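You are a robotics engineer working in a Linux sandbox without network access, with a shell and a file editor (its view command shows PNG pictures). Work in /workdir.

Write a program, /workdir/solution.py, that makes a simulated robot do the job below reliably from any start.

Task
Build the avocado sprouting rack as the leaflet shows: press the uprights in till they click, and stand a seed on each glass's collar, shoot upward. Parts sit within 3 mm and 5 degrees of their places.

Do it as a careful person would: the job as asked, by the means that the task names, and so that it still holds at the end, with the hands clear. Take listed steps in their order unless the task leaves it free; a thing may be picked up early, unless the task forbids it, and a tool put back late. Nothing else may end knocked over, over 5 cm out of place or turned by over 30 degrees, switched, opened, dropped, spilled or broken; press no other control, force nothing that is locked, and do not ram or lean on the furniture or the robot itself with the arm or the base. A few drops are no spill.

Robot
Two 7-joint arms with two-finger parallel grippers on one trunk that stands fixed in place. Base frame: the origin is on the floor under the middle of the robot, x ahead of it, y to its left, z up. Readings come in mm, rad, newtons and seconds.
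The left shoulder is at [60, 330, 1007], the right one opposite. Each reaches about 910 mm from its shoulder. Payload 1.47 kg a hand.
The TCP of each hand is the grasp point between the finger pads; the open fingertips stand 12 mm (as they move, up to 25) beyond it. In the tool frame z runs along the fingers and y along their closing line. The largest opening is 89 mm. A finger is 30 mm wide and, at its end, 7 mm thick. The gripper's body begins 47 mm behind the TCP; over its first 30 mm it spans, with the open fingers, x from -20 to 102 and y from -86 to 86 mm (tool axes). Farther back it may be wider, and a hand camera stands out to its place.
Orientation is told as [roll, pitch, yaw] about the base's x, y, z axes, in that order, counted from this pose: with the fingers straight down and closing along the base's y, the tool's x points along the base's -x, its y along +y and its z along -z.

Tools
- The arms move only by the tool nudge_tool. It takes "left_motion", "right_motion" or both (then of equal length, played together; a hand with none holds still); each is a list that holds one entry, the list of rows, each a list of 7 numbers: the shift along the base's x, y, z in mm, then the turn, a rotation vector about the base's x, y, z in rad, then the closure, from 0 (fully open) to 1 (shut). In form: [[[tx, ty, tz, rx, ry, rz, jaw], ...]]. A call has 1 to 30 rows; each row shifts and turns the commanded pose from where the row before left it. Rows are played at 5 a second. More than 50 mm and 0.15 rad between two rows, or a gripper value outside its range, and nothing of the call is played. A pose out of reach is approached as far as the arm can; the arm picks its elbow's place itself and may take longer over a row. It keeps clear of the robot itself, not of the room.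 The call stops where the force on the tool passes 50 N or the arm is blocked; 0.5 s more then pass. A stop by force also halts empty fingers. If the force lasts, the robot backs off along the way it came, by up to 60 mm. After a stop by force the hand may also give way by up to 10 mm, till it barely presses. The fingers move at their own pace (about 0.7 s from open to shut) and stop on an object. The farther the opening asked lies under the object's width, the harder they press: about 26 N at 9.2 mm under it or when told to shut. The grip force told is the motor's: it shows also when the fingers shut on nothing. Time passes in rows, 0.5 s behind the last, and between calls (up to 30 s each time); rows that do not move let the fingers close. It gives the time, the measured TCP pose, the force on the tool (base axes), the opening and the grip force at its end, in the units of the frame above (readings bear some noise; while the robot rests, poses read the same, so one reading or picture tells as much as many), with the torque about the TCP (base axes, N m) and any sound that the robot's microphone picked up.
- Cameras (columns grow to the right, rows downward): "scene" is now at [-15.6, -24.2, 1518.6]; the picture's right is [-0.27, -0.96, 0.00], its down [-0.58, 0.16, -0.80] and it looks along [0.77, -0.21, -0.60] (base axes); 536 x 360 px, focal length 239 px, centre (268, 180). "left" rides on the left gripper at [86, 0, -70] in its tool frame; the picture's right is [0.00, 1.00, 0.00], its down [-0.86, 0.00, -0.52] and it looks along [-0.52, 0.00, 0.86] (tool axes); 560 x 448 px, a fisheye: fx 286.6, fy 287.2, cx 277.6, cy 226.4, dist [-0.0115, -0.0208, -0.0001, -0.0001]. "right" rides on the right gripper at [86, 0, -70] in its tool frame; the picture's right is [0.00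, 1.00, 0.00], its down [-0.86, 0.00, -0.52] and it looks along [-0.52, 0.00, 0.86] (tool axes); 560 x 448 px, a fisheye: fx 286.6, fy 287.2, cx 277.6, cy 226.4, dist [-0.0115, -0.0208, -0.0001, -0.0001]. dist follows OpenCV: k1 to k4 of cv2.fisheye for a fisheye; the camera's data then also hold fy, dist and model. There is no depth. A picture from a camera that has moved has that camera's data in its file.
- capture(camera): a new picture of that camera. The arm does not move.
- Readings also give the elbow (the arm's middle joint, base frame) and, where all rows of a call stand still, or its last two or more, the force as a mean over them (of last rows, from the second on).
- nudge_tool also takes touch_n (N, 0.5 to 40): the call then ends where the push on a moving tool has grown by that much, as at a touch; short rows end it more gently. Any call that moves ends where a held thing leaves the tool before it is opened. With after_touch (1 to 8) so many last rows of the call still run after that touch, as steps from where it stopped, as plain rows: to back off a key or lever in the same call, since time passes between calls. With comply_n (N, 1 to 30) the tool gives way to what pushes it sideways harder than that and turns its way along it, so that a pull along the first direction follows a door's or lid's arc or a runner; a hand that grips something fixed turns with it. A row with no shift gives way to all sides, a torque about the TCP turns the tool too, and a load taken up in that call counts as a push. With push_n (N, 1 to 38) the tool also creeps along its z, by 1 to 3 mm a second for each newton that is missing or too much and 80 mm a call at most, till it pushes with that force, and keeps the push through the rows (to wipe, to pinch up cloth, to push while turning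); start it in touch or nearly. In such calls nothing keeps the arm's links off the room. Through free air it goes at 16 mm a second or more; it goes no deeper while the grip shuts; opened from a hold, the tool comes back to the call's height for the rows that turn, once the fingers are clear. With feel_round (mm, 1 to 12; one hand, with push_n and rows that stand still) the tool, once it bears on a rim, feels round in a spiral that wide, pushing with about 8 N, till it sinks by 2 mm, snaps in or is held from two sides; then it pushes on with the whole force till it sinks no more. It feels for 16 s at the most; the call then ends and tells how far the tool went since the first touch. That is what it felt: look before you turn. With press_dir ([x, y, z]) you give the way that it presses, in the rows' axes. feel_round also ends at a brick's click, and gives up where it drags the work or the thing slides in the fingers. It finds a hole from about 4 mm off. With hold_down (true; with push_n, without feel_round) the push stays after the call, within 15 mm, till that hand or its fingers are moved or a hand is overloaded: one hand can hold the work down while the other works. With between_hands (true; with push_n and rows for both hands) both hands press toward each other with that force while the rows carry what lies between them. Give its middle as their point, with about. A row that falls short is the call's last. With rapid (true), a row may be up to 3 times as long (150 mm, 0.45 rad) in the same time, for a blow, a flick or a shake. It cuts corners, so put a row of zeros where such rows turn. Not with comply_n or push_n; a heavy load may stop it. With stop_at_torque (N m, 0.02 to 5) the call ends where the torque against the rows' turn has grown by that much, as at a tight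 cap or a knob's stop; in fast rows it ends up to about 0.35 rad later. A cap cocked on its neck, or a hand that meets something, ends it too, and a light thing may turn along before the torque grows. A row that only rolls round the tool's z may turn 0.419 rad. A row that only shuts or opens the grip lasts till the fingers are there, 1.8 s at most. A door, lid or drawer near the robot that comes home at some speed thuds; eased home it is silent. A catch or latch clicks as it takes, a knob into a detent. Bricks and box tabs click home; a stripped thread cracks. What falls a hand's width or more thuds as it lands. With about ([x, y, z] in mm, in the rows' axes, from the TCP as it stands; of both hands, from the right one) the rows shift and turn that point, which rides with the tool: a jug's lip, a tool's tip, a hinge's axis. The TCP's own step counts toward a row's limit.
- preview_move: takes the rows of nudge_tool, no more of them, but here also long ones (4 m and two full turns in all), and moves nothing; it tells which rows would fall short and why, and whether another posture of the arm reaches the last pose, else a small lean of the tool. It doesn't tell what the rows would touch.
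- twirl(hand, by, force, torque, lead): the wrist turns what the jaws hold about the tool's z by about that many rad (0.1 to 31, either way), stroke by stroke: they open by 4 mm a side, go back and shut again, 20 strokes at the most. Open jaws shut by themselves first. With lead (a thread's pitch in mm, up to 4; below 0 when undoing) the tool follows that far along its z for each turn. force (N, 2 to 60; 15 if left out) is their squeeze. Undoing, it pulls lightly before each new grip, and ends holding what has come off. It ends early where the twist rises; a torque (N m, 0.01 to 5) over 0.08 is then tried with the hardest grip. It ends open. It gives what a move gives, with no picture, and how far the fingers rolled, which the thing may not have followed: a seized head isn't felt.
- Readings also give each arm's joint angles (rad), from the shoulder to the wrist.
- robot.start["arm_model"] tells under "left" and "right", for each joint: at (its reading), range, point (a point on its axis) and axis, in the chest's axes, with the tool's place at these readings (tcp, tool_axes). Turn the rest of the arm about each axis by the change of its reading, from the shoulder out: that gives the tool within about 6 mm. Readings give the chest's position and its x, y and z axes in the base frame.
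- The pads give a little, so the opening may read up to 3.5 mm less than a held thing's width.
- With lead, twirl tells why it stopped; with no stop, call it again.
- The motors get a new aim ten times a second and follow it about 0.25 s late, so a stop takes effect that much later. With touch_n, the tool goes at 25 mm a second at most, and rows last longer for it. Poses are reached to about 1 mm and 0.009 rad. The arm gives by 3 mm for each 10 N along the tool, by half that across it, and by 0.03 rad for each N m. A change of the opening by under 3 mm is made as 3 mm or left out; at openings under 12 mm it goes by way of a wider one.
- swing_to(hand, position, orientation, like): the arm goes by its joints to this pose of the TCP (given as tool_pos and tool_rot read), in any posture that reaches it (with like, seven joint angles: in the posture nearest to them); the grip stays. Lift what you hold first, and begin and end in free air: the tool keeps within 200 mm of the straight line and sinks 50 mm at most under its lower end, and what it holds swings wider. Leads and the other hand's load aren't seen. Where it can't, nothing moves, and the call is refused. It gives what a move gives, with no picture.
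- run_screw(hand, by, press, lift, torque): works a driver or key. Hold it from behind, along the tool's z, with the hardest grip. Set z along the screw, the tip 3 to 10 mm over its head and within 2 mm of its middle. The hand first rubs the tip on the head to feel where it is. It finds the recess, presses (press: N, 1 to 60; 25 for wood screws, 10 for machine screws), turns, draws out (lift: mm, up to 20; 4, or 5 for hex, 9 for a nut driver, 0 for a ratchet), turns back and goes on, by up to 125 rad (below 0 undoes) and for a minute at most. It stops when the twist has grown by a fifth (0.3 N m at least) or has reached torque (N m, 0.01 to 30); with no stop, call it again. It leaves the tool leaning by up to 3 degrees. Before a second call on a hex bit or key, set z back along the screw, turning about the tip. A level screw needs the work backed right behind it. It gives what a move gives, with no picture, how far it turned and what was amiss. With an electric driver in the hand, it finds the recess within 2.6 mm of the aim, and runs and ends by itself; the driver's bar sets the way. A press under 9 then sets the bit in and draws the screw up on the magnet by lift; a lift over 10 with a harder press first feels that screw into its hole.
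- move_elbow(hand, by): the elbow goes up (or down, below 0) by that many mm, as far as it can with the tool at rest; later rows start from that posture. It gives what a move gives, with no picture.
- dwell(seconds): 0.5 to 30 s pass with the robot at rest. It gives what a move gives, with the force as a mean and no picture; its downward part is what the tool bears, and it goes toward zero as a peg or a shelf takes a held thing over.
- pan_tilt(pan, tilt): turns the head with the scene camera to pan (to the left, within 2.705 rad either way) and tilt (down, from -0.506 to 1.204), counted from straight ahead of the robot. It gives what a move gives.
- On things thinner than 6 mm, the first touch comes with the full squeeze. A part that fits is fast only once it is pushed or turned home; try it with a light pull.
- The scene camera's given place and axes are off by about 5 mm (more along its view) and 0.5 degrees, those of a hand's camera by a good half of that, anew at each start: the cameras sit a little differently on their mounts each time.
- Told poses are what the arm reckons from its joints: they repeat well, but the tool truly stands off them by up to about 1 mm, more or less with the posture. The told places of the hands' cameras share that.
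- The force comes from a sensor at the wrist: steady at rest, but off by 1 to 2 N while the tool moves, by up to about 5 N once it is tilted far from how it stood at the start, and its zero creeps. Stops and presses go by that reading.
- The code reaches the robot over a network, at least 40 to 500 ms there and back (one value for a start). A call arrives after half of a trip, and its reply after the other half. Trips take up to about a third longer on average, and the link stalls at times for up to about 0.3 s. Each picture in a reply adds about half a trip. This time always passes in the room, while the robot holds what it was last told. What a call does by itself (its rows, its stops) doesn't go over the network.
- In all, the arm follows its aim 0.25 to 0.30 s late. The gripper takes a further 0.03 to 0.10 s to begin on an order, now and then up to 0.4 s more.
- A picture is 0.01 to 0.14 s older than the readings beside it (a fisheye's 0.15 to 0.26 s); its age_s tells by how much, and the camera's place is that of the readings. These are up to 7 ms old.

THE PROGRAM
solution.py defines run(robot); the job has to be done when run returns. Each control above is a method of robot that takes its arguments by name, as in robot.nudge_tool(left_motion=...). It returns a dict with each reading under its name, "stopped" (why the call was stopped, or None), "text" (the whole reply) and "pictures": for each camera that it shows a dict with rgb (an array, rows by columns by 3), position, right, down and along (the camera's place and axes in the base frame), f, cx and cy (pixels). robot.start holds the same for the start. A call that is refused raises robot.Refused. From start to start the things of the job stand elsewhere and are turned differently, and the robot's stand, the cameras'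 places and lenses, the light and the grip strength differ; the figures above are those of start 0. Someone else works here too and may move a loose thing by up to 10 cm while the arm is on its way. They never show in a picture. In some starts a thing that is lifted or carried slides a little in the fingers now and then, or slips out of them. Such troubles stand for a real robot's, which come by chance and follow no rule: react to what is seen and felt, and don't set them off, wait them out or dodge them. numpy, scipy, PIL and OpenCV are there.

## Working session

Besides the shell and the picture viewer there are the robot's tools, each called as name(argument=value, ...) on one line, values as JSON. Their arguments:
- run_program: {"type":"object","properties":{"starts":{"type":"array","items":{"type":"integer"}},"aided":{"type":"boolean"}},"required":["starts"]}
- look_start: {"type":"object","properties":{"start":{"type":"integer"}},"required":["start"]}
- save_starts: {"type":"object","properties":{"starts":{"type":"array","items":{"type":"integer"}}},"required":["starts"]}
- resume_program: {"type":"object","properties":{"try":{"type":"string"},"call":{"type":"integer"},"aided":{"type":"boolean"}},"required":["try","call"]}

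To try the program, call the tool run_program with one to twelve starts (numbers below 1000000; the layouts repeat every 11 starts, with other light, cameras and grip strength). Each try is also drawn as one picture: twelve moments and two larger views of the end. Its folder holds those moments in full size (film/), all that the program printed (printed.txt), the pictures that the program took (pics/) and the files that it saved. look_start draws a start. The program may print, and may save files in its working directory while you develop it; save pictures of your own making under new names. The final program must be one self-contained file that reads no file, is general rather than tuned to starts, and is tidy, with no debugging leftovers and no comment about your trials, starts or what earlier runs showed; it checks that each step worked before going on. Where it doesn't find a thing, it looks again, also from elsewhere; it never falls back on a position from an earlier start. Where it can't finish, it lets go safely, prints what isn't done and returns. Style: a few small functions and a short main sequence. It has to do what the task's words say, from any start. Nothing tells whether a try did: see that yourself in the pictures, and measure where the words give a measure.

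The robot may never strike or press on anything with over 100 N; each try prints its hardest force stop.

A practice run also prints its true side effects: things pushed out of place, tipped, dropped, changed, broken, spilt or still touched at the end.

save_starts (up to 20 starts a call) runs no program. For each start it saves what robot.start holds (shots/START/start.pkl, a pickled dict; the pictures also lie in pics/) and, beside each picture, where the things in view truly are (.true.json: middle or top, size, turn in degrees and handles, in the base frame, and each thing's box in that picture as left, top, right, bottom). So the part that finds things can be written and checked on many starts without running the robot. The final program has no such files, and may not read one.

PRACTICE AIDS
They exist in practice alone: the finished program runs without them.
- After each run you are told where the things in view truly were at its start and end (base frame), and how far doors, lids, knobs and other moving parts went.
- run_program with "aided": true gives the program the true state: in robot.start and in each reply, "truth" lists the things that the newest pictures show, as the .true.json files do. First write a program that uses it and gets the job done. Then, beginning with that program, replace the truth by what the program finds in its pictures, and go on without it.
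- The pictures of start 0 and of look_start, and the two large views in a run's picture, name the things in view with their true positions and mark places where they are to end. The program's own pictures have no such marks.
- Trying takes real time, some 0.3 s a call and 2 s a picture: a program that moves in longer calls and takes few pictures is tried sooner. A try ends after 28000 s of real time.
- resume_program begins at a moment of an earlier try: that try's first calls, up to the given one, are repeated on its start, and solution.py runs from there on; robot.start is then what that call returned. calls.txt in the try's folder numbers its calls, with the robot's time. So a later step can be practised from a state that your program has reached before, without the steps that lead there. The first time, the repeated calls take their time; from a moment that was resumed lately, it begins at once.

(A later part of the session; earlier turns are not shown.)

View /workdir/pics/a.png

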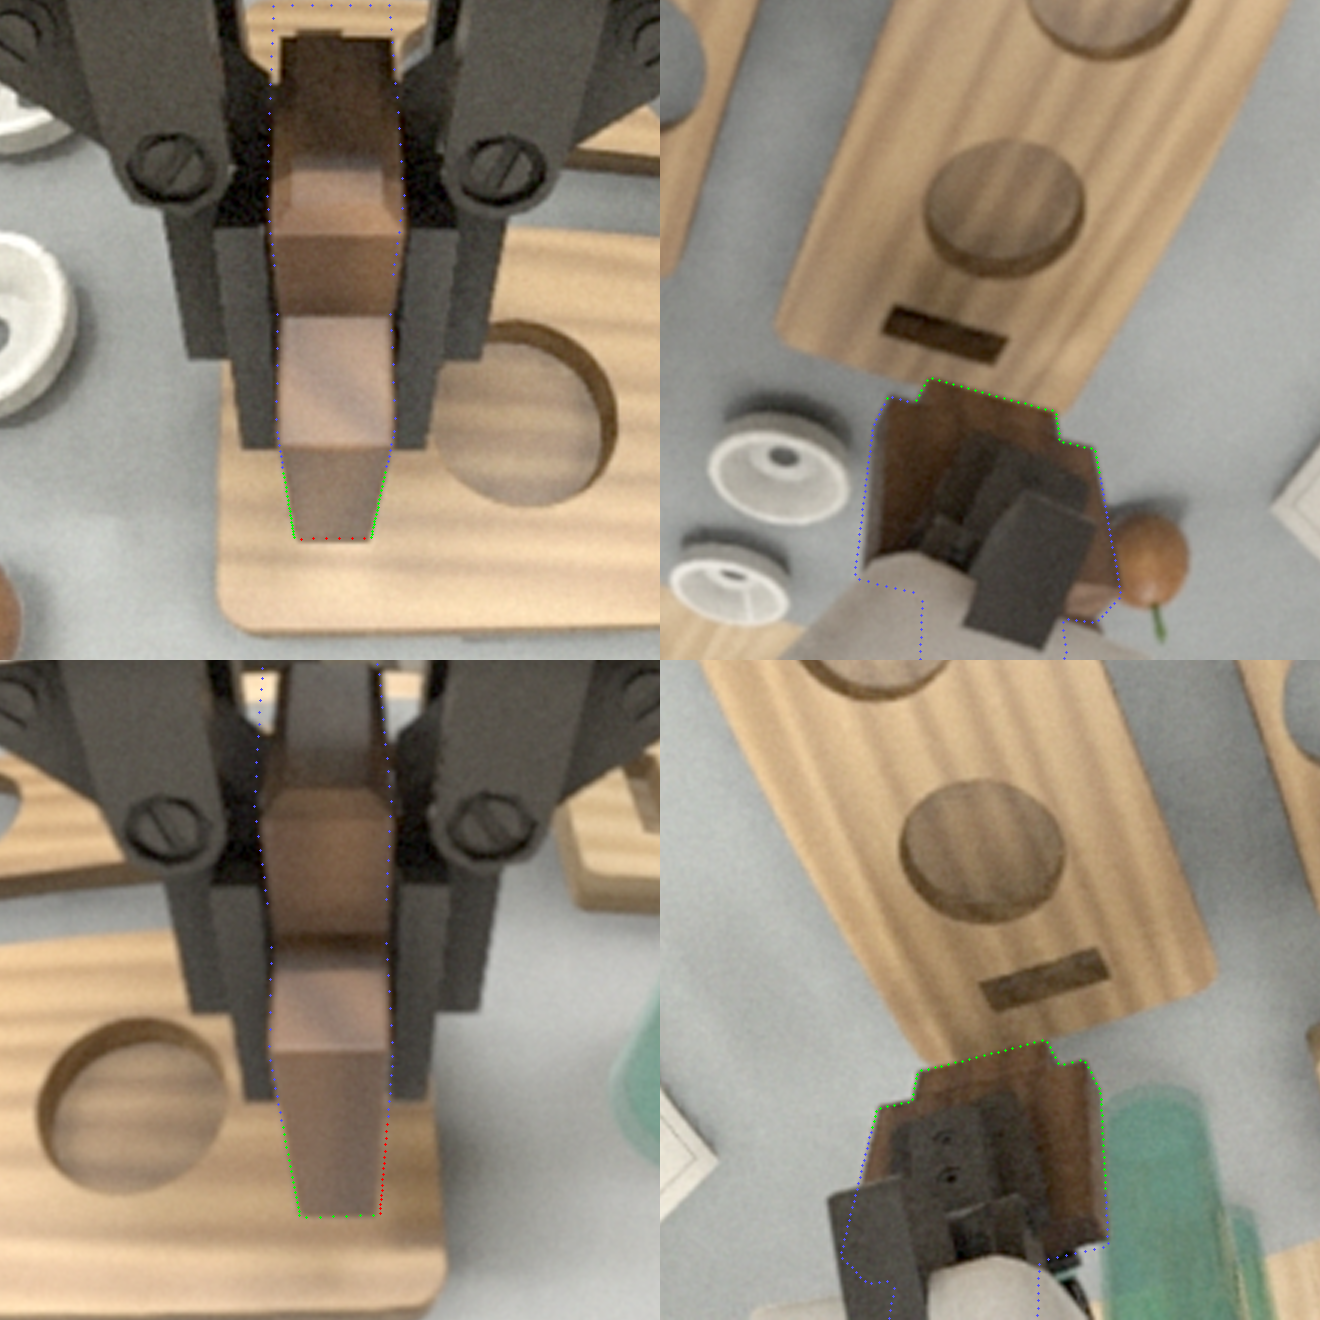

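```bash
cd /workdir; ls; ls dev; wc -l dev/main.py; sed -n 1,330p dev/main.py
```

```text
dev
pics
runs
shots
solution.py
start0
aided.py
base_exp.py
bias.py
cases.py
cover.py
drop.py
ed.py
fallen.py
ft.py
hooks.py
kin.py
lg.sh
lib.py
main.py
main_v1.py
main_v2.py
main_v3.py
main_v4.py
mk.sh
mkt.sh
mont.py
mounts.pkl
rp.py
sk.py
tip.py
vision.py
vt.py
1017 dev/main.py
"""Builds the avocado sprouting rack: two uprights, the rail, then four glasses, collars and seeds.

Every part is found and measured by fitting its outline to the pictures. Poses are 4 x 4 matrices
in mm; a part's frame has its origin at its foot, z up and y along the line that the fingers close on.
"""
from collections import namedtuple
from contextlib import suppress
from dataclasses import dataclass, replace
from itertools import product

import cv2
import numpy as np
from scipy.spatial.distance import cdist
from scipy.spatial.transform import Rotation


class Trouble(Exception):
    """A step did not go as planned, but may be tried again."""


class Unfinished(Exception):
    """The job cannot be finished."""


# ---------------------------------------------------------------- geometry

def frame(position=(0, 0, 0), turn=(0, 0, 0)):
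    pose = np.eye(4)
    pose[:3, :3] = Rotation.from_rotvec(turn, degrees=True).as_matrix()
    pose[:3, 3] = position
    return pose


def level(position=(0, 0, 0), yaw=0.0):
    return frame(position, (0, 0, yaw))


def up(height):
    return frame((0, 0, height))


def hand(lean):
    """A hand that points down, leaning forward by `lean` degrees, with its camera in front."""
    return frame(turn=(0, -lean, 0)) @ FLIP


def carry(pose, points):
    return np.asarray(points, float) @ pose[:3, :3].T + pose[:3, 3]


def yaw_of(pose):
    return np.degrees(np.arctan2(pose[1, 0], pose[0, 0]))


def tilt_of(pose):
    return np.degrees(np.arccos(np.clip(pose[2, 2], -1, 1)))


def levelled(pose):
    return level(pose[:3, 3], yaw_of(pose))


def apart(a, b):
    """Horizontal distance of two poses."""
    return np.linalg.norm(a[:2, 3] - b[:2, 3])


def unit(v):
    return v / np.linalg.norm(v, axis=-1, keepdims=True)


def grid(xs, ys, zs):
    return np.array([(x, y, z) for x in xs for y in ys for z in zs], float)


def ring(radius, z, x=0.0):
    angle = np.linspace(0, 2 * np.pi, 40, endpoint=False)
    return np.c_[x + radius * np.cos(angle), radius * np.sin(angle), np.full(40, z)]


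inv = np.linalg.inv
FLIP = frame(turn=(180, 0, 0))


# ---------------------------------------------------------------- the parts

# A convex shape, and the mix of red, green and blue that rises from its inside to its outside (ANY: any change).
Outline = namedtuple('Outline', 'points rise solid', defaults=[False])
ANY, RED, CYAN, GREY = np.array([(0, 0, 0), (1, 0, 0), (0, 1, 1), (1 / 3, 1 / 3, 1 / 3)])
UNGREEN, UNBROWN, UNLEAFY = np.array([(2.5, -2.5, 0), (-0.85, 0, 1), (0.5, -1.5, 1)])
UNWALNUT, UNPURPLE, UNRUSTY = np.array([(-0.2, 0.5, 0.4), (-1.6, 3.4, -1.6), (-1.6, 2.6, -0.8)])
HOLES, SLOTS = (-105, -35, 35, 105), (-150, 150)


@dataclass(eq=False)
class Part:
    name: str
    outlines: list          # what shows of it on the table
    bulk: np.ndarray        # points on its upper side, for keeping clear of it
    seats: tuple            # where it belongs, in the frame of the rack's base
    on: 'Part' = None       # the part that it is lined up with
    in_hand: list = None    # what shows of it in the fingers, if that differs
    in_rack: list = None    # what shows of it in its seat, if that differs
    fallen: list = None     # what shows of it however it lies, if that differs
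    tilts: tuple = (0,)     # the tilts at which it may come to rest
    entry: float = 0        # how far it sinks from meeting the rack to its seat
    short: float = 4        # how far above its seat a touch still counts as home
    width: float = 0        # between the finger pads
    hold: float = 0         # height at which the pads hold it
    low: float = 0          # height of the lowest corner of the fingers
    lean: int = 10          # least lean of the hand
    stage: float = 70       # how far in front of its seat it is measured in the fingers
    rest: float = 0         # height of its foot over the table as it is laid out
    round: bool = True
    snug: bool = False      # whether it fits so closely that it may catch on the rim

    def __post_init__(self):
        self.in_hand, self.in_rack, self.fallen = (o or self.outlines for o in (self.in_hand, self.in_rack, self.fallen))
        self.top, self.radius = self.bulk[:, 2].max(), np.hypot(*self.bulk[:, :2].T).max()

    def body(self, pose):
        return carry(pose, np.r_[self.bulk, self.bulk * (1, 1, 0)] * 1.05)

    def turns(self):
        """The turns about its own axis that leave it the same."""
        return [level(yaw=yaw) for yaw in range(0, 360, 10 if self.round else 180)]

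    def lowest(self, pose):
        return carry(pose, np.vstack([(0, 0, 0), *(outline.points for outline in self.fallen)]))[:, 2].min()

    def laid(self, turn):
        """Its pose when it lies turned by `turn` on a level surface, with its middle over the origin."""
        pose = turn @ up(-self.top / 2)
        return up(-self.lowest(pose)) @ pose

    def postures(self):
        """The ways in which it may have come to rest."""
        step = min(450 / max(self.radius, self.top / 2), 20)
        for tilt in self.tilts:
            for yaw in np.arange(0, 360 if tilt % 180 else 1 if self.round else 180, step):
                yield self.laid(level(yaw=yaw) @ frame(turn=(tilt, 0, 0)))


def board(width, top, hole, slot_x, slot_y):
    """Outlines and bulk of a board with four round holes and two slots."""
    outlines = [Outline(grid((-172, 172), (-width / 2, width / 2), [top]), ANY)]
    outlines += [Outline(ring(hole / 2, top, x), RED) for x in HOLES]
    outlines += [Outline(grid((x - slot_x / 2, x + slot_x / 2), (-slot_y / 2, slot_y / 2), [top]), RED) for x in SLOTS]
    return outlines, grid(np.linspace(-172, 172, 44), np.linspace(-width / 2, width / 2, 9), [top])


def plate(rise):
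    """Outlines of an upright: its foot tab, its body and its head tab."""
    return [Outline(grid((-x, x), (-6, 6), zs), rise, True) for x, zs in ((18, (0, 12)), (28, (12, 62)), (13, (62, 81)))]


def turned(*profile):
    """Points of a round body with the given (radius, height) profile."""
    return np.vstack([ring(radius, z) for radius, z in profile])


def seats(places, height, yaw=0):
    return tuple(level((x, 0, height), yaw) for x in places)


GLASS_RIM = Outline(ring(21, 104), UNGREEN)
SHOOT = Outline(turned((1.5, 43), (2.4, 55), (0.4, 62)), UNLEAFY)
EGG = Outline(turned((8, 1), (14, 7), (16.8, 13), (17.7, 19), (16.8, 26), (14, 34), (9, 41)), UNBROWN)

BASE = Part('base', *board(96, 20, 44, 12.5, 36.5), seats([0], 0), round=False)
UPRIGHT = Part('upright', plate(UNWALNUT),
               np.r_[grid((-28, -20, 20, 28), (-6, 6), [62]), grid((-13, -4, 4, 13), (-6, 6), [81])],
               seats(SLOTS, 8, 90), BASE, fallen=plate(UNPURPLE), tilts=(0, 45, 90),
               entry=12, short=5, width=12, hold=52, low=24, stage=-12, rest=6, round=False, snug=True)
RAIL = Part('rail', *board(58, 12, 45, 13.5, 28), seats([0], 70), BASE,
            entry=19, width=58, hold=6, low=1, lean=0, stage=95, round=False)
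GLASS = Part('glass', [GLASS_RIM, Outline(turned((21, 0), (21, 104)), UNGREEN)], ring(21, 104), seats(HOLES, 7), RAIL,
             in_hand=[GLASS_RIM, Outline(ring(16.3, 4), -CYAN)], in_rack=[GLASS_RIM],
             fallen=[Outline(turned((19.7, 0), (19.7, 104)), UNGREEN)], tilts=(0, 50, 90),
             entry=75, short=6, width=42, hold=94, low=79, lean=38, snug=True)
COLLAR = Part('collar', [Outline(ring(24.5, 19), -GREY), Outline(ring(6, 6), GREY)], ring(24.5, 19), seats(HOLES, 103), GLASS,
              in_hand=[Outline(ring(r, z), ANY) for r, z in ((24.5, 19), (21, 19), (12.3, 6), (6, 6))],
              fallen=[Outline(turned((24.5, 8), (24.5, 19)), -GREY), Outline(ring(21, 19), GREY)],
              tilts=(0, 25, 50, 90), entry=8, short=5, width=49, hold=16.5, low=2)
SEED = Part('seed', [EGG], turned((18, 25), (10, 42), (6, 62))[::2], seats(HOLES, 109), COLLAR,
            in_rack=[EGG, SHOOT], fallen=[EGG._replace(rise=UNRUSTY), SHOOT], tilts=(0, 50, 100),
            entry=13, short=11, width=36, hold=19, low=12.5)
STEPS = (UPRIGHT, RAIL, GLASS, COLLAR, SEED)


def moved(outlines, pose):
    return [outline._replace(points=carry(pose, outline.points)) for outline in outlines]


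# ---------------------------------------------------------------- seeing

def project(pic, points):
    rays = np.asarray(points, float) - pic['position']
    x, y, z = rays @ pic['right'], rays @ pic['down'], rays @ pic['along']
    spread = 1 / z
    if 'dist' in pic:
        radius = np.hypot(x, y) + 1e-9
        angle = np.arctan2(radius, z)
        spread = angle * np.polyval([*pic['dist'][::-1], 1], angle ** 2) / radius
    return np.stack([pic['cx'] + pic['f'] * x * spread, pic['cy'] + pic.get('fy', pic['f']) * y * spread], -1)


def colours(pic, points):
    pixels = project(pic, points).astype(np.float32)
    return cv2.remap(pic['rgb'], pixels[..., 0], pixels[..., 1], cv2.INTER_LINEAR)


def shifted(pic, motion):
    """The same picture with its camera moved."""
    axes = {name: motion[:3, :3] @ pic[name] for name in ('right', 'down', 'along')}
    return {**pic, **axes, 'position': carry(motion, pic['position'])}


def silhouette(points, eye):
    """Corners of a convex shape as seen from `eye`, and the outward direction of each side."""
    rays = points - eye
    axis = unit(unit(rays).mean(0))
    across = unit(np.cross(axis, (0.6, 0.8, 0.01)))
    flat = rays @ np.c_[across, np.cross(axis, across)] / (rays @ axis)[:, None]
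    corners = points[cv2.convexHull(flat.astype(np.float32), returnPoints=False)[:, 0]]
    outward = unit(np.cross(corners - eye, np.roll(corners, -1, 0) - eye))
    return corners, outward * -np.sign(outward @ axis)[:, None]


def hidden(points, bodies, eye, margin):
    result = np.zeros(len(points), bool)
    for body in bodies:
        result |= ((points - eye) @ silhouette(body, eye)[1].T < margin).all(1)
    return result


def edge_points(outlines, pose, eye):
    """Points along the outlines, with their outward directions and colour mixes."""
    rows = []
    for outline in outlines:
        corners, outward = silhouette(carry(pose, outline.points), eye)
        sides = np.roll(corners, -1, 0) - corners
        lengths = np.linalg.norm(sides, axis=1)
        ends = np.cumsum(lengths)
        run = np.arange(1, ends[-1], 2.0)
        side = np.searchsorted(ends, run)
        points = corners[side] + sides[side] * (1 - (ends[side] - run) / lengths[side])[:, None]
        others = [carry(pose, o.points) for o in outlines if o.solid and o is not outline]
        rows.append(np.c_[points, outward[side], np.tile(outline.rise, (len(run), 1))][~hidden(points, others, eye, 0.3)])
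    return np.hsplit(np.vstack(rows), 3)


def in_view(pic, points):
    u, v = project(pic, points).T
    inside = (np.hypot(u - pic['cx'], v - pic['cy']) < 275) & (v > 8) & (v < 0.87 * len(pic['rgb']))
    return inside & ~hidden(points, pic['blockers'], pic['position'], 1.5)


def contrast(inner, outer, rise):
    change = np.where(rise.any(-1), ((outer - inner) * rise).sum(-1), np.linalg.norm(outer - inner, axis=-1) * 0.7)
    return change / (inner.mean(-1) + outer.mean(-1) + 40)


def edge_offsets(pic, points, outward, rise, reach):
    """For each point: how many pixels outward the best edge lies, its contrast, and a pixel's size in mm."""
    pixel = np.linalg.norm(points - pic['position'], axis=1, keepdims=True) / pic['f']
    steps = np.arange(-reach - 1.5, reach + 1.6, 0.5)
    sideways = np.cross(outward, unit(points - pic['position'])) * pixel
    lines = points[:, None] + (outward * pixel)[:, None] * steps[:, None]
    rgb = sum(colours(pic, lines + k * sideways[:, None]) for k in (-1.5, 0, 1.5)) / 3
    strength, steps = contrast(rgb[:, :-4], rgb[:, 4:], rise[:, None]), steps[2:-2]
    best = 1 + (strength * (1 - 0.5 * (steps / (reach + 1)) ** 2))[:, 1:-1].argmax(1)
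    before, peak, after = (strength[np.arange(len(points)), best + k] for k in (-1, 0, 1))
    between = np.clip(0.25 * (after - before) / np.maximum(2 * peak - before - after, 1e-6), -0.5, 0.5)
    return steps[best] + between, peak, pixel


def fit(pics, outlines, guess, slack, reaches=(10, 7, 5, 3, 2, 2)):
    """Draws `guess` onto the edges in the pictures; `slack` is its doubt along and about its own axes.

    Returns the pose and the share of the outline that lies on an edge.
    """
    stiffness = np.asarray(slack, float) ** -2
    axes, change = guess[:3, :3], np.zeros(6)
    for reach in reaches:
        pose, rows = guess @ frame(change[:3], change[3:]), []
        for pic in pics:
            points, outward, rise = edge_points(outlines, pose, pic['position'])
            shown = in_view(pic, points)
            if shown.sum() >= 12:
                points, outward = points[shown], outward[shown]
                offsets, peaks, pixel = edge_offsets(pic, points, outward, rise[shown], reach)
                lever = np.radians(np.cross(points - pose[:3, 3], outward))
                rows.append(np.c_[outward @ axes / pixel, lever @ axes / pixel, offsets, peaks])
        if not rows:
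            return guess, 0.0
        rows = np.vstack(rows)
        effect, offsets, clear, step = rows[:, :6], rows[:, 6], np.clip(rows[:, 7] / 0.07, 0, 1), np.zeros(6)
        for scale in (reach, reach / 2, reach / 4):
            misses = offsets - effect @ step
            weighted = effect.T * clear ** 2 / (1 + (misses / scale) ** 2) ** 2
            step = np.linalg.solve(weighted @ effect + np.diag(stiffness), weighted @ offsets - stiffness * change)
        change += step
    return guess @ frame(change[:3], change[3:]), np.mean(clear * (np.abs(misses) < 1))


def best_fit(pics, outlines, guesses, slack):
    return max((fit(pics, outlines, guess, slack) for guess in guesses), key=lambda found: found[1])


def best_in_cell(pic, outlines, pose, step):
    """Score and pose of the best match among the shifts of `pose` by up to 30 mm."""
    shifts = grid(*[np.arange(step / 2 - 30, 30, step)] * 2, [0])
    points, outward, rise = edge_points(outlines, pose, pic['position'])
    some = np.linspace(0, len(points) - 1, 70).astype(int)
    inner, outer = (colours(pic, shifts[:, None] + (points + k * step * outward)[some]) for k in (-0.7, 0.7))
    scores = np.clip(contrast(inner, outer, rise[some]), -0.05, 0.15).mean(1)
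    return scores.max(), frame(shifts[scores.argmax()]) @ pose


def candidates(pic, part, outlines, postures, centre, span):
    """(score, pose) of rough matches of the given postures within `span` of the point `centre`."""
    cells, step = np.arange(30 - span, span, 60), 6 if part.radius > 100 else 4
    scored = [best_in_cell(pic, outlines, frame(cell) @ posture, step)
              for cell in centre + grid(cells, cells, [0]) for posture in postures]
    return [s for s in scored if s[0] > 0.03]


def distinct(scored, spacing):
    """The poses of (score, pose) pairs, best first, without those that lie close to a better one."""
```

```bash
cd /workdir; sed -n 330,700p dev/main.py
```

```text
    """The poses of (score, pose) pairs, best first, without those that lie close to a better one."""
    kept = []
    for _, pose in sorted(scored, key=lambda s: -s[0]):
        if all(apart(pose, other) > spacing for other in kept):
            kept.append(pose)
    return kept


def in_sight(pics, outlines, pose):
    """A factor for the share of a fit, which falls below one where little of the outline shows."""
    shown = np.mean([in_view(pic, edge_points(outlines, pose, pic['position'])[0]).mean() for pic in pics])
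    return min(1, shown / 0.6)


def filled(pics, part, pose):
    """The share of a fallen part's outline from which its own colour goes on to its middle."""
    marks, middle = [], carry(pose, (0, 0, part.top / 2))
    for pic in pics:
        points, outward, rise = edge_points(part.fallen, pose, pic['position'])

        def mean_colour(way, first, last):
            return colours(pic, points[:, None] + way[:, None] * np.linspace(first, last, 5)[:, None]).mean(1)

        outer = mean_colour(outward, 2, 5)
        weakest = np.min([contrast(mean_colour(middle - points, k, k + 0.3), outer, rise) for k in (0.1, 0.45)], 0)
        marks += list(np.clip(weakest / 0.04, 0, 1)[in_view(pic, points) & (rise == rise[0]).all(1)])
    return np.mean(marks) if marks else 0.0


def search(pic, part, centre, span, yaws=(0,), height_doubt=0.03):
    """All poses near `centre` at which the part is clearly seen standing, the clearest first."""
    found, rough = [], candidates(pic, part, part.outlines, [level(yaw=yaw) for yaw in yaws], centre, span)
    for guess in distinct(rough, 12)[:12]:
        pose, share = fit([pic], part.outlines, guess, (8, 8, height_doubt, 0.2, 0.2, 0.01 if part.round else 5))
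        found.append((share * in_sight([pic], part.outlines, pose), levelled(pose)))
    return distinct([f for f in found if f[0] > 0.6], part.radius)


def search_fallen(pics, part, centre, others, lost_at):
    """(score, pose) of the best matches of the part in any posture near `centre`, leaving out the poses `others`.

    Where its two ends look alike, the lower one, or the one nearer to the pose `lost_at`, counts as its foot.
    """
    middle = up(part.top / 2)
    outlines, bodies = moved(part.fallen, inv(middle)), [part.body(pose) for pose in others]
    heights = (0, 16, max(part.seats[0][2, 3], 70))
    postures = [up(height) @ posture @ middle for height in heights for posture in part.postures()]
    rough = [c for pic in pics for c in candidates(pic, part, outlines, postures, centre, 150)
             if all(np.linalg.norm((c[1] - other @ middle)[:3, 3]) > 25 for other in others)]
    rough.sort(key=lambda c: -c[0])
    pics = [{**pic, 'blockers': pic['blockers'] + bodies} for pic in pics]
    slack = np.array([10, 10, 10, 15, 15, 0.01 if part.round else 15])
    for place in distinct(rough[:3000], 25)[:10]:
        pose, _ = best_fit(pics, outlines, [guess for _, guess in rough if apart(guess, place) < 20][:30], slack)
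        either_way = [fit(pics, part.fallen, pose @ turn @ inv(middle), slack / 5) for turn in (up(0), FLIP)]
        pose, share = max(either_way, key=lambda f: f[1] + 0.04 * f[0][2, 2] - 0.0007 * apart(f[0], lost_at))
        if part.lowest(pose) > centre[2] - 10:
            yield share * in_sight(pics, part.fallen, pose) * filled(pics, part, pose) ** 3, pose


# ---------------------------------------------------------------- the arms

FULL_OPENING = 88.8
HOUSING = grid((-30, 40), (-62, 62), (-40, -120))
# Points on the underside of the hand's body, its wrist and its camera, in the tool frame.
UNDERSIDE = np.vstack([grid((-20, 8, 35), np.linspace(-55, 55, 9), [-47]),
                       grid([-55], (-30, 0, 30), (-85, -125, -165, -205)), grid((75, 105), (-15, 15), [-55])])


def tip(opening):
    """How far the fingertips stand beyond the TCP."""
    return np.sqrt(54.7 ** 2 - (opening / 2 - 9) ** 2) - 29.7


def fingers(opening):
    """The two fingers with their links, as convex bodies in the tool frame."""
    end, knuckle = tip(opening), (55 + 0.38 * opening, -33 - 0.27 * opening)
    one = np.r_[grid((-15, 0, 15), (opening / 2, opening / 2 + 7), (end, end - 20, end - 45)),
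                grid((-15, 0, 15), [opening / 2 + 13], (end - 9, end - 22)),
                grid((-15, 0, 15), [opening / 2 + 19], [end - 40]),
                grid((-15, 0, 15), knuckle[:1], knuckle[1:])]
    return [one, one * (1, -1, 1)]


def room(points, obstacles):
    """How far the points stay, sideways, from all obstacle points that are as high as they are."""
    near = obstacles[cdist(obstacles[:, :2], points[:1, :2])[:, 0] < 280]
    return cdist(points[:, :2], near[:, :2])[points[:, 2:] < near[:, 2] + 1].min(initial=np.inf)


def grip_on(part, lean, ahead=None):
    """Pose of the tool in the frame of the part that it holds, with the fingertips `ahead` of the held spot."""
    if ahead is None:
        ahead = (part.hold - part.low - 15 * np.sin(np.radians(lean))) / np.cos(np.radians(lean))
    return up(part.hold) @ hand(lean) @ up(ahead - tip(part.width))


class Arm:
    def __init__(self, robot, side):
        self.robot, self.side, self.sign = robot, side, 1 if side == 'left' else -1
        self.shoulder = np.array([60, 330 * self.sign, 1007.0])
        self.home = level((400, 470 * self.sign, 1020)) @ hand(10)
        self.part = None                # what it holds
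        self.taken = self.grip = None   # the tool's pose in that part's frame: as it was taken, and as last measured
        self.closure, self.clicks = 0.0, 0
        self.note(robot.start)
        self.camera = carry(inv(self.tool), robot.start['pictures'][side]['position'])
        self.aim = self.tool[:3, 3].copy()

    def note(self, reply):
        turn = Rotation.from_euler('xyz', reply[self.side + '_tool_rot']).as_rotvec(degrees=True)
        self.tool = frame(reply[self.side + '_tool_pos'], turn) @ frame(turn=(0, 180, 0))
        self.force = np.array(reply[self.side + '_ft_force'])
        self.opening = reply[self.side + '_gripper_width']
        self.clicks += any('heard' in line and ('snap' in line or 'click' in line)
                           for line in reply.get('text', '').splitlines())

    def reaches(self, tool, spare=20):
        wrist = carry(tool, (0, 0, -247)) - self.shoulder
        along = wrist @ tool[:3, 2]
        return np.hypot(along, np.sqrt(wrist @ wrist - along ** 2) - 76) < 648 - spare

    def within_reach(self, tool):
        """The tool pose, drawn toward the shoulder as far as the arm needs."""
        while not self.reaches(tool, 5):
            tool = frame(unit(self.shoulder - tool[:3, 3]) * (2, 2, 0)) @ tool
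        return tool

    def bearing(self, pose):
        return np.degrees(np.arctan2(*(pose[:3, 3] - self.shoulder)[1::-1]))

    def plain(self, tool):
        """The easiest orientation of the hand at the place of `tool`."""
        return level(tool[:3, 3], self.bearing(tool)) @ hand(10)

    def askew(self, tool):
        """How far the hand's heading is turned from the line that leads away from the shoulder."""
        return abs((np.degrees(np.arctan2(tool[0, 1], -tool[1, 1])) - self.bearing(tool) + 180) % 360 - 180)

    def swing(self, tool):
        """Goes to a tool pose by its joints, in the posture nearest to the working one, or else in a straight line."""
        angles = Rotation.from_matrix((tool @ frame(turn=(0, 180, 0)))[:3, :3]).as_euler('xyz')
        try:
            reply = self.robot.swing_to(hand=self.side, position=tool[:3, 3].tolist(), orientation=angles.tolist(),
                                        like=[0, 0, 0, 1.9, 0, 1.3, 0])
        except self.robot.Refused:
            return self.move(tool)
        self.note(reply)
        self.aim = self.tool[:3, 3].copy()
        if reply['stopped']:
            raise Trouble(f'the {self.side} arm was {reply["stopped"]}')

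    def play(self, steps, **options):
        """Plays rows of shift and turn; returns why they were stopped, if they were."""
        for first in range(0, len(steps), 30):
            rows = np.array(steps[first:first + 30], float)
            motion = [[[*row, self.closure] for row in rows.tolist()]]
            reply = self.robot.nudge_tool(**{self.side + '_motion': motion}, **options)
            self.note(reply)
            if reply['stopped'] or 'out of reach' in reply['text']:
                sideways = np.abs(rows[:, :2]).sum() > 0
                self.aim = np.r_[self.tool[:2, 3] if sideways else self.aim[:2], self.tool[2, 3]]
                return reply['stopped']
            self.aim = self.aim + rows[:, :3].sum(0)
        return None

    def move(self, *tools, opening=None, pace=35):
        """Moves through free air by way of the given tool poses and comes to rest."""
        if opening is not None:
            self.closure = float(1 - opening / FULL_OPENING)
        steps, place, axes = [], self.aim, self.tool[:3, :3]
        for tool in tools:
            shift, turn = tool[:3, 3] - place, Rotation.from_matrix(tool[:3, :3] @ axes.T).as_rotvec()
            count = int(max(np.linalg.norm(shift) / pace, np.linalg.norm(turn) / 0.11)) + 1
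            steps += [np.r_[shift, turn] / count] * count
            place, axes = tool[:3, 3], tool[:3, :3]
        stopped = self.play(steps + [np.zeros(6)] * 2)
        miss = self.tool[:3, 3] - place
        self.aim = place + miss * (0.25 if np.linalg.norm(miss) < 2 else 1)
        if stopped or np.linalg.norm(miss) > 5:
            raise Trouble(f'the {self.side} arm was {stopped or "kept from its aim"}')

    def shift(self, shift, pace, **options):
        count = int(np.linalg.norm(shift) / pace) + 1
        return self.play([np.r_[shift, 0, 0, 0] / count] * count, **options)

    def lower(self, height, pace, force):
        """Goes straight down to the given height of the TCP; returns whether a touch ended it."""
        return bool(self.shift((0, 0, height - self.aim[2]), pace, touch_n=force))

    def set_fingers(self, opening):
        self.closure = float(1 - opening / FULL_OPENING)
        self.play([np.zeros(6)])

    def holds(self):
        return self.part is not None and -4 < self.opening - self.part.width < 2

    def check_held(self):
        if not self.holds():
            raise Trouble(f'the {self.part.name} is not in the fingers')

    def take(self, part, pose):
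        self.set_fingers(0)
        self.part = part
        self.taken = self.grip = inv(pose) @ self.tool
        self.check_held()

    def let_go(self, part):
        """Opens the fingers and lifts them clear of the part."""
        self.set_fingers(max(self.opening, part.width + 10))
        self.part = None
        self.shift((0, 0, part.top - part.low + 20), 20)

    def finger_bodies(self):
        return [carry(self.tool, body) for body in fingers(self.opening)]

    def look(self):
        return {**picture(self.robot, self.side), 'position': carry(self.tool, self.camera), 'blockers': self.finger_bodies()}

    def calibrate(self, pic):
        """Learns the camera's true place from where its own open fingertips show; returns the corrected picture."""
        end, half = tip(self.opening) - 1.9, self.opening / 2
        pads = [Outline(grid((-14, 15), (s * half, s * (half + 7.4)), (end - 20, end)), GREY) for s in (1, -1)]
        guesses = [self.tool @ frame(shift) for shift in grid((-6, 0, 6), (-6, 0, 6), (-12, -6, 0, 6, 12))]
        seen, share = best_fit([{**pic, 'blockers': []}], pads, guesses, (5, 5, 5, 0.01, 0.01, 0.01))
        if share < 0.4:
            raise Trouble(f'the {self.side} camera does not show its fingers')
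        error = self.tool[:3, 3] - seen[:3, 3]
        self.camera += error @ self.tool[:3, :3]
        return shifted(pic, frame(error))


def picture(robot, camera):
    pic = robot.capture(camera=camera)['pictures'][camera]
    vectors = {name: np.array(pic[name], float) for name in ('position', 'right', 'down', 'along')}
    return {**pic, **vectors, 'rgb': np.asarray(pic['rgb'], np.float32), 'blockers': []}


# ---------------------------------------------------------------- the job

TABLE_HEIGHTS = (754, 739, 769, 724, 784)
# Where to look from, in the base's frame (x along it to the left, y toward the robot).
VIEWS = (((270, 30), (-280, 10)), ((150, 90), (-150, 90)))
# Where to seek a part that has gone missing, the three views of each such place, and where to stand it up.
PLACES = ((0, 20), (260, 20), (-260, 20), (130, -130), (-130, -130), (400, -60), (-400, -60))
GLANCES = ((-80, 10), (80, 10), (0, 100))
SPOTS = np.r_[grid((0, 110, -110), (110, -90), [0]), grid((0, 70, -70), [0], [20])]
# Small offsets from the seat for successive attempts at setting a part in.
NUDGES = ((0, 0), (0, 0), (0.9, 0), (-0.9, 0), (0, 0.9), (0, -0.9))
# Hops round the aim, for a part that stands on the rim of its hole.
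HOPS = np.array([(0, 0, 0), (-1, 0, 0), (-0.5, 0.9, 0), (-0.5, -0.9, 0), (0.5, 0.9, 0), (0.5, -0.9, 0), (1, 0, 0)])
# Ways in which a part may have shifted in the fingers: forward and down in mm, and its tilt in degrees.
SLIDES = [frame((x, 0, z), (0, tilt, 0)) for x, z, tilt in grid((0, -2, 2), (0, -4, -8, -12), (0, -3, 3, -6, 6, -9, 9))]


class Job:
    def __init__(self, robot):
        self.robot = robot
        self.arms = [Arm(robot, 'left'), Arm(robot, 'right')]
        self.base = None
        self.loose = {part: [] for part in STEPS}
        self.open = {part: list(part.seats) for part in STEPS}
        self.built = [(BASE, BASE.seats[0])]
        self.last_pose = None           # of the part that was last handled
        self.tried = []                 # poses at which missing parts were believed to be

    # -- keeping clear

    def obstacles(self, but=None):
        things = [(part, self.base @ seat) for part, seat in self.built]
        things += [(part, pose) for part in STEPS for pose in self.loose[part]]
        return np.vstack([carry(pose, part.bulk) for part, pose in things if pose is not but])

    def highest(self, start, end, radius):
        """The highest point of anything within `radius` of the way between two poses."""
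        points = self.obstacles()
        way = np.linspace(start[:2, 3], end[:2, 3], 25)
        return points[cdist(points[:, :2], way).min(1) < radius, 2].max(initial=self.base[2, 3])

    def travel(self, arm, tool, opening=None):
        """Goes up, across and down to a tool pose, with the hand and what it holds above everything on the way."""
        height = self.highest(arm.tool, tool, 110) + 45
        if arm.part:
            spare = 18 + 0.14 * arm.part.radius
            height = max(height, self.highest(arm.tool, tool, arm.part.radius + 30) + spare + arm.grip[2, 3])
        way = [arm.within_reach(up(max(0, height - pose[2, 3])) @ pose) for pose in (arm.tool, tool)]
        if opening is not None and way[0][2, 3] > arm.tool[2, 3]:
            arm.move(way.pop(0))
        arm.move(*way, tool, opening=opening)

    def rise(self, arm):
        """Lifts the hand high above everything and turns it back to a plain posture there."""
        top = self.overhead(arm, arm.tool)
        arm.move(arm.within_reach(up(np.clip(top[2, 3] - arm.tool[2, 3], 0, 90)) @ arm.tool), top)
        arm.swing(self.overhead(arm, arm.plain(top)))

    def overhead(self, arm, tool):
        return arm.within_reach(up(self.base[2, 3] + 260 - tool[2, 3]) @ tool)

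    def swoop(self, arm, tool, opening=None):
        """Like `travel`, for a hand that has to turn far: it swings round high up and feels its way down."""
        self.rise(arm)
        arm.swing(self.overhead(arm, arm.plain(tool)))
        arm.swing(self.overhead(arm, tool))
        arm.move(arm.within_reach(up(max(0, self.highest(tool, tool, 110) + 70 - tool[2, 3])) @ tool), opening=opening)
        if stopped := arm.shift(tool[:3, 3] - arm.aim, 5, touch_n=6):
            raise Trouble(f'the {arm.side} arm was {stopped}')
        arm.move(tool)

    def other(self, arm):
        return self.arms[arm is self.arms[0]]

    def park(self, arm):
        """Brings the arm home, out of the way, and unwinds its joints."""
        if apart(arm.tool, arm.home) > 20:
            with suppress(Trouble):
                self.travel(arm, arm.home, opening=60)
            arm.swing(arm.home)

    # -- finding things

    def find_base(self):
        for pan, tilt in ((0, 0.75), (0.25, 0.6), (-0.25, 0.6)):
            self.robot.pan_tilt(pan=pan, tilt=tilt)
            pic = picture(self.robot, 'scene')
            for height in TABLE_HEIGHTS:
                found = search(pic, BASE, np.array([700, 0, height]), 240, np.arange(66, 115, 3), 2)
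                if found:
                    self.base = found[0]
                    return
        raise Trouble("the rack's base was not found")

    def view(self, arm, x, y):
        """Takes a picture straight down from above the point (x, y) of the base's frame."""
        self.park(self.other(arm))
        tool = arm.within_reach(self.base @ level((x, y, 250), -90) @ hand(31))
        self.travel(arm, tool, opening=None if arm.part else FULL_OPENING)
        return arm.look()

    def find_rack(self, pic):
        """Fixes the base's place from the rack's upper board in a picture taken above it."""
        upper, seat = [(part, seat) for part, seat in self.built if part in (BASE, RAIL)][-1]
        for lift in (0, 12, -12, 24, -24):
            centre = carry(self.base @ seat, (0, 0, lift))
            found = search(pic, upper, centre, 120, yaw_of(self.base) + np.arange(-15, 16, 3), 8)
            if found:
                self.base = found[0] @ inv(seat)
                return
        raise Trouble('the rack was not found from close by')

    def lying_about(self, pic, part):
        """The loose parts of one kind that the picture shows."""
        yaws = [0] if part.round else yaw_of(self.base @ part.seats[0]) + np.arange(-24, 25, 3 if part is RAIL else 8)
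        centre = np.r_[pic['position'][:2], self.base[2, 3] + part.rest]
        on_rack = carry(self.base, BASE.bulk)[:, :2]
        return [pose for pose in search(pic, part, centre, 210, yaws) if cdist(on_rack, [pose[:2, 3]]).min() > 10]

    def survey(self):
        """Looks from one place after another until as many loose parts are known as there are seats."""
        for arm, (x, y) in (view for pair in VIEWS for view in zip(self.arms, pair)):
            missing = [part for part in STEPS if len(self.loose[part]) < len(part.seats)]
            if missing:
                pic = self.view(arm, x, y)
            for part in missing:
                known = self.loose[part]
                new = [pose for pose in self.lying_about(pic, part) if all(apart(pose, old) > part.radius for old in known)]
                self.loose[part] = (known + new)[:len(part.seats)]

    def seek(self, part):
        """Finds a part that has gone missing, however it lies; returns its pose and the pictures that show it."""
        others = self.loose[part] + [self.base @ seat for kind, seat in self.built if kind is part]
```

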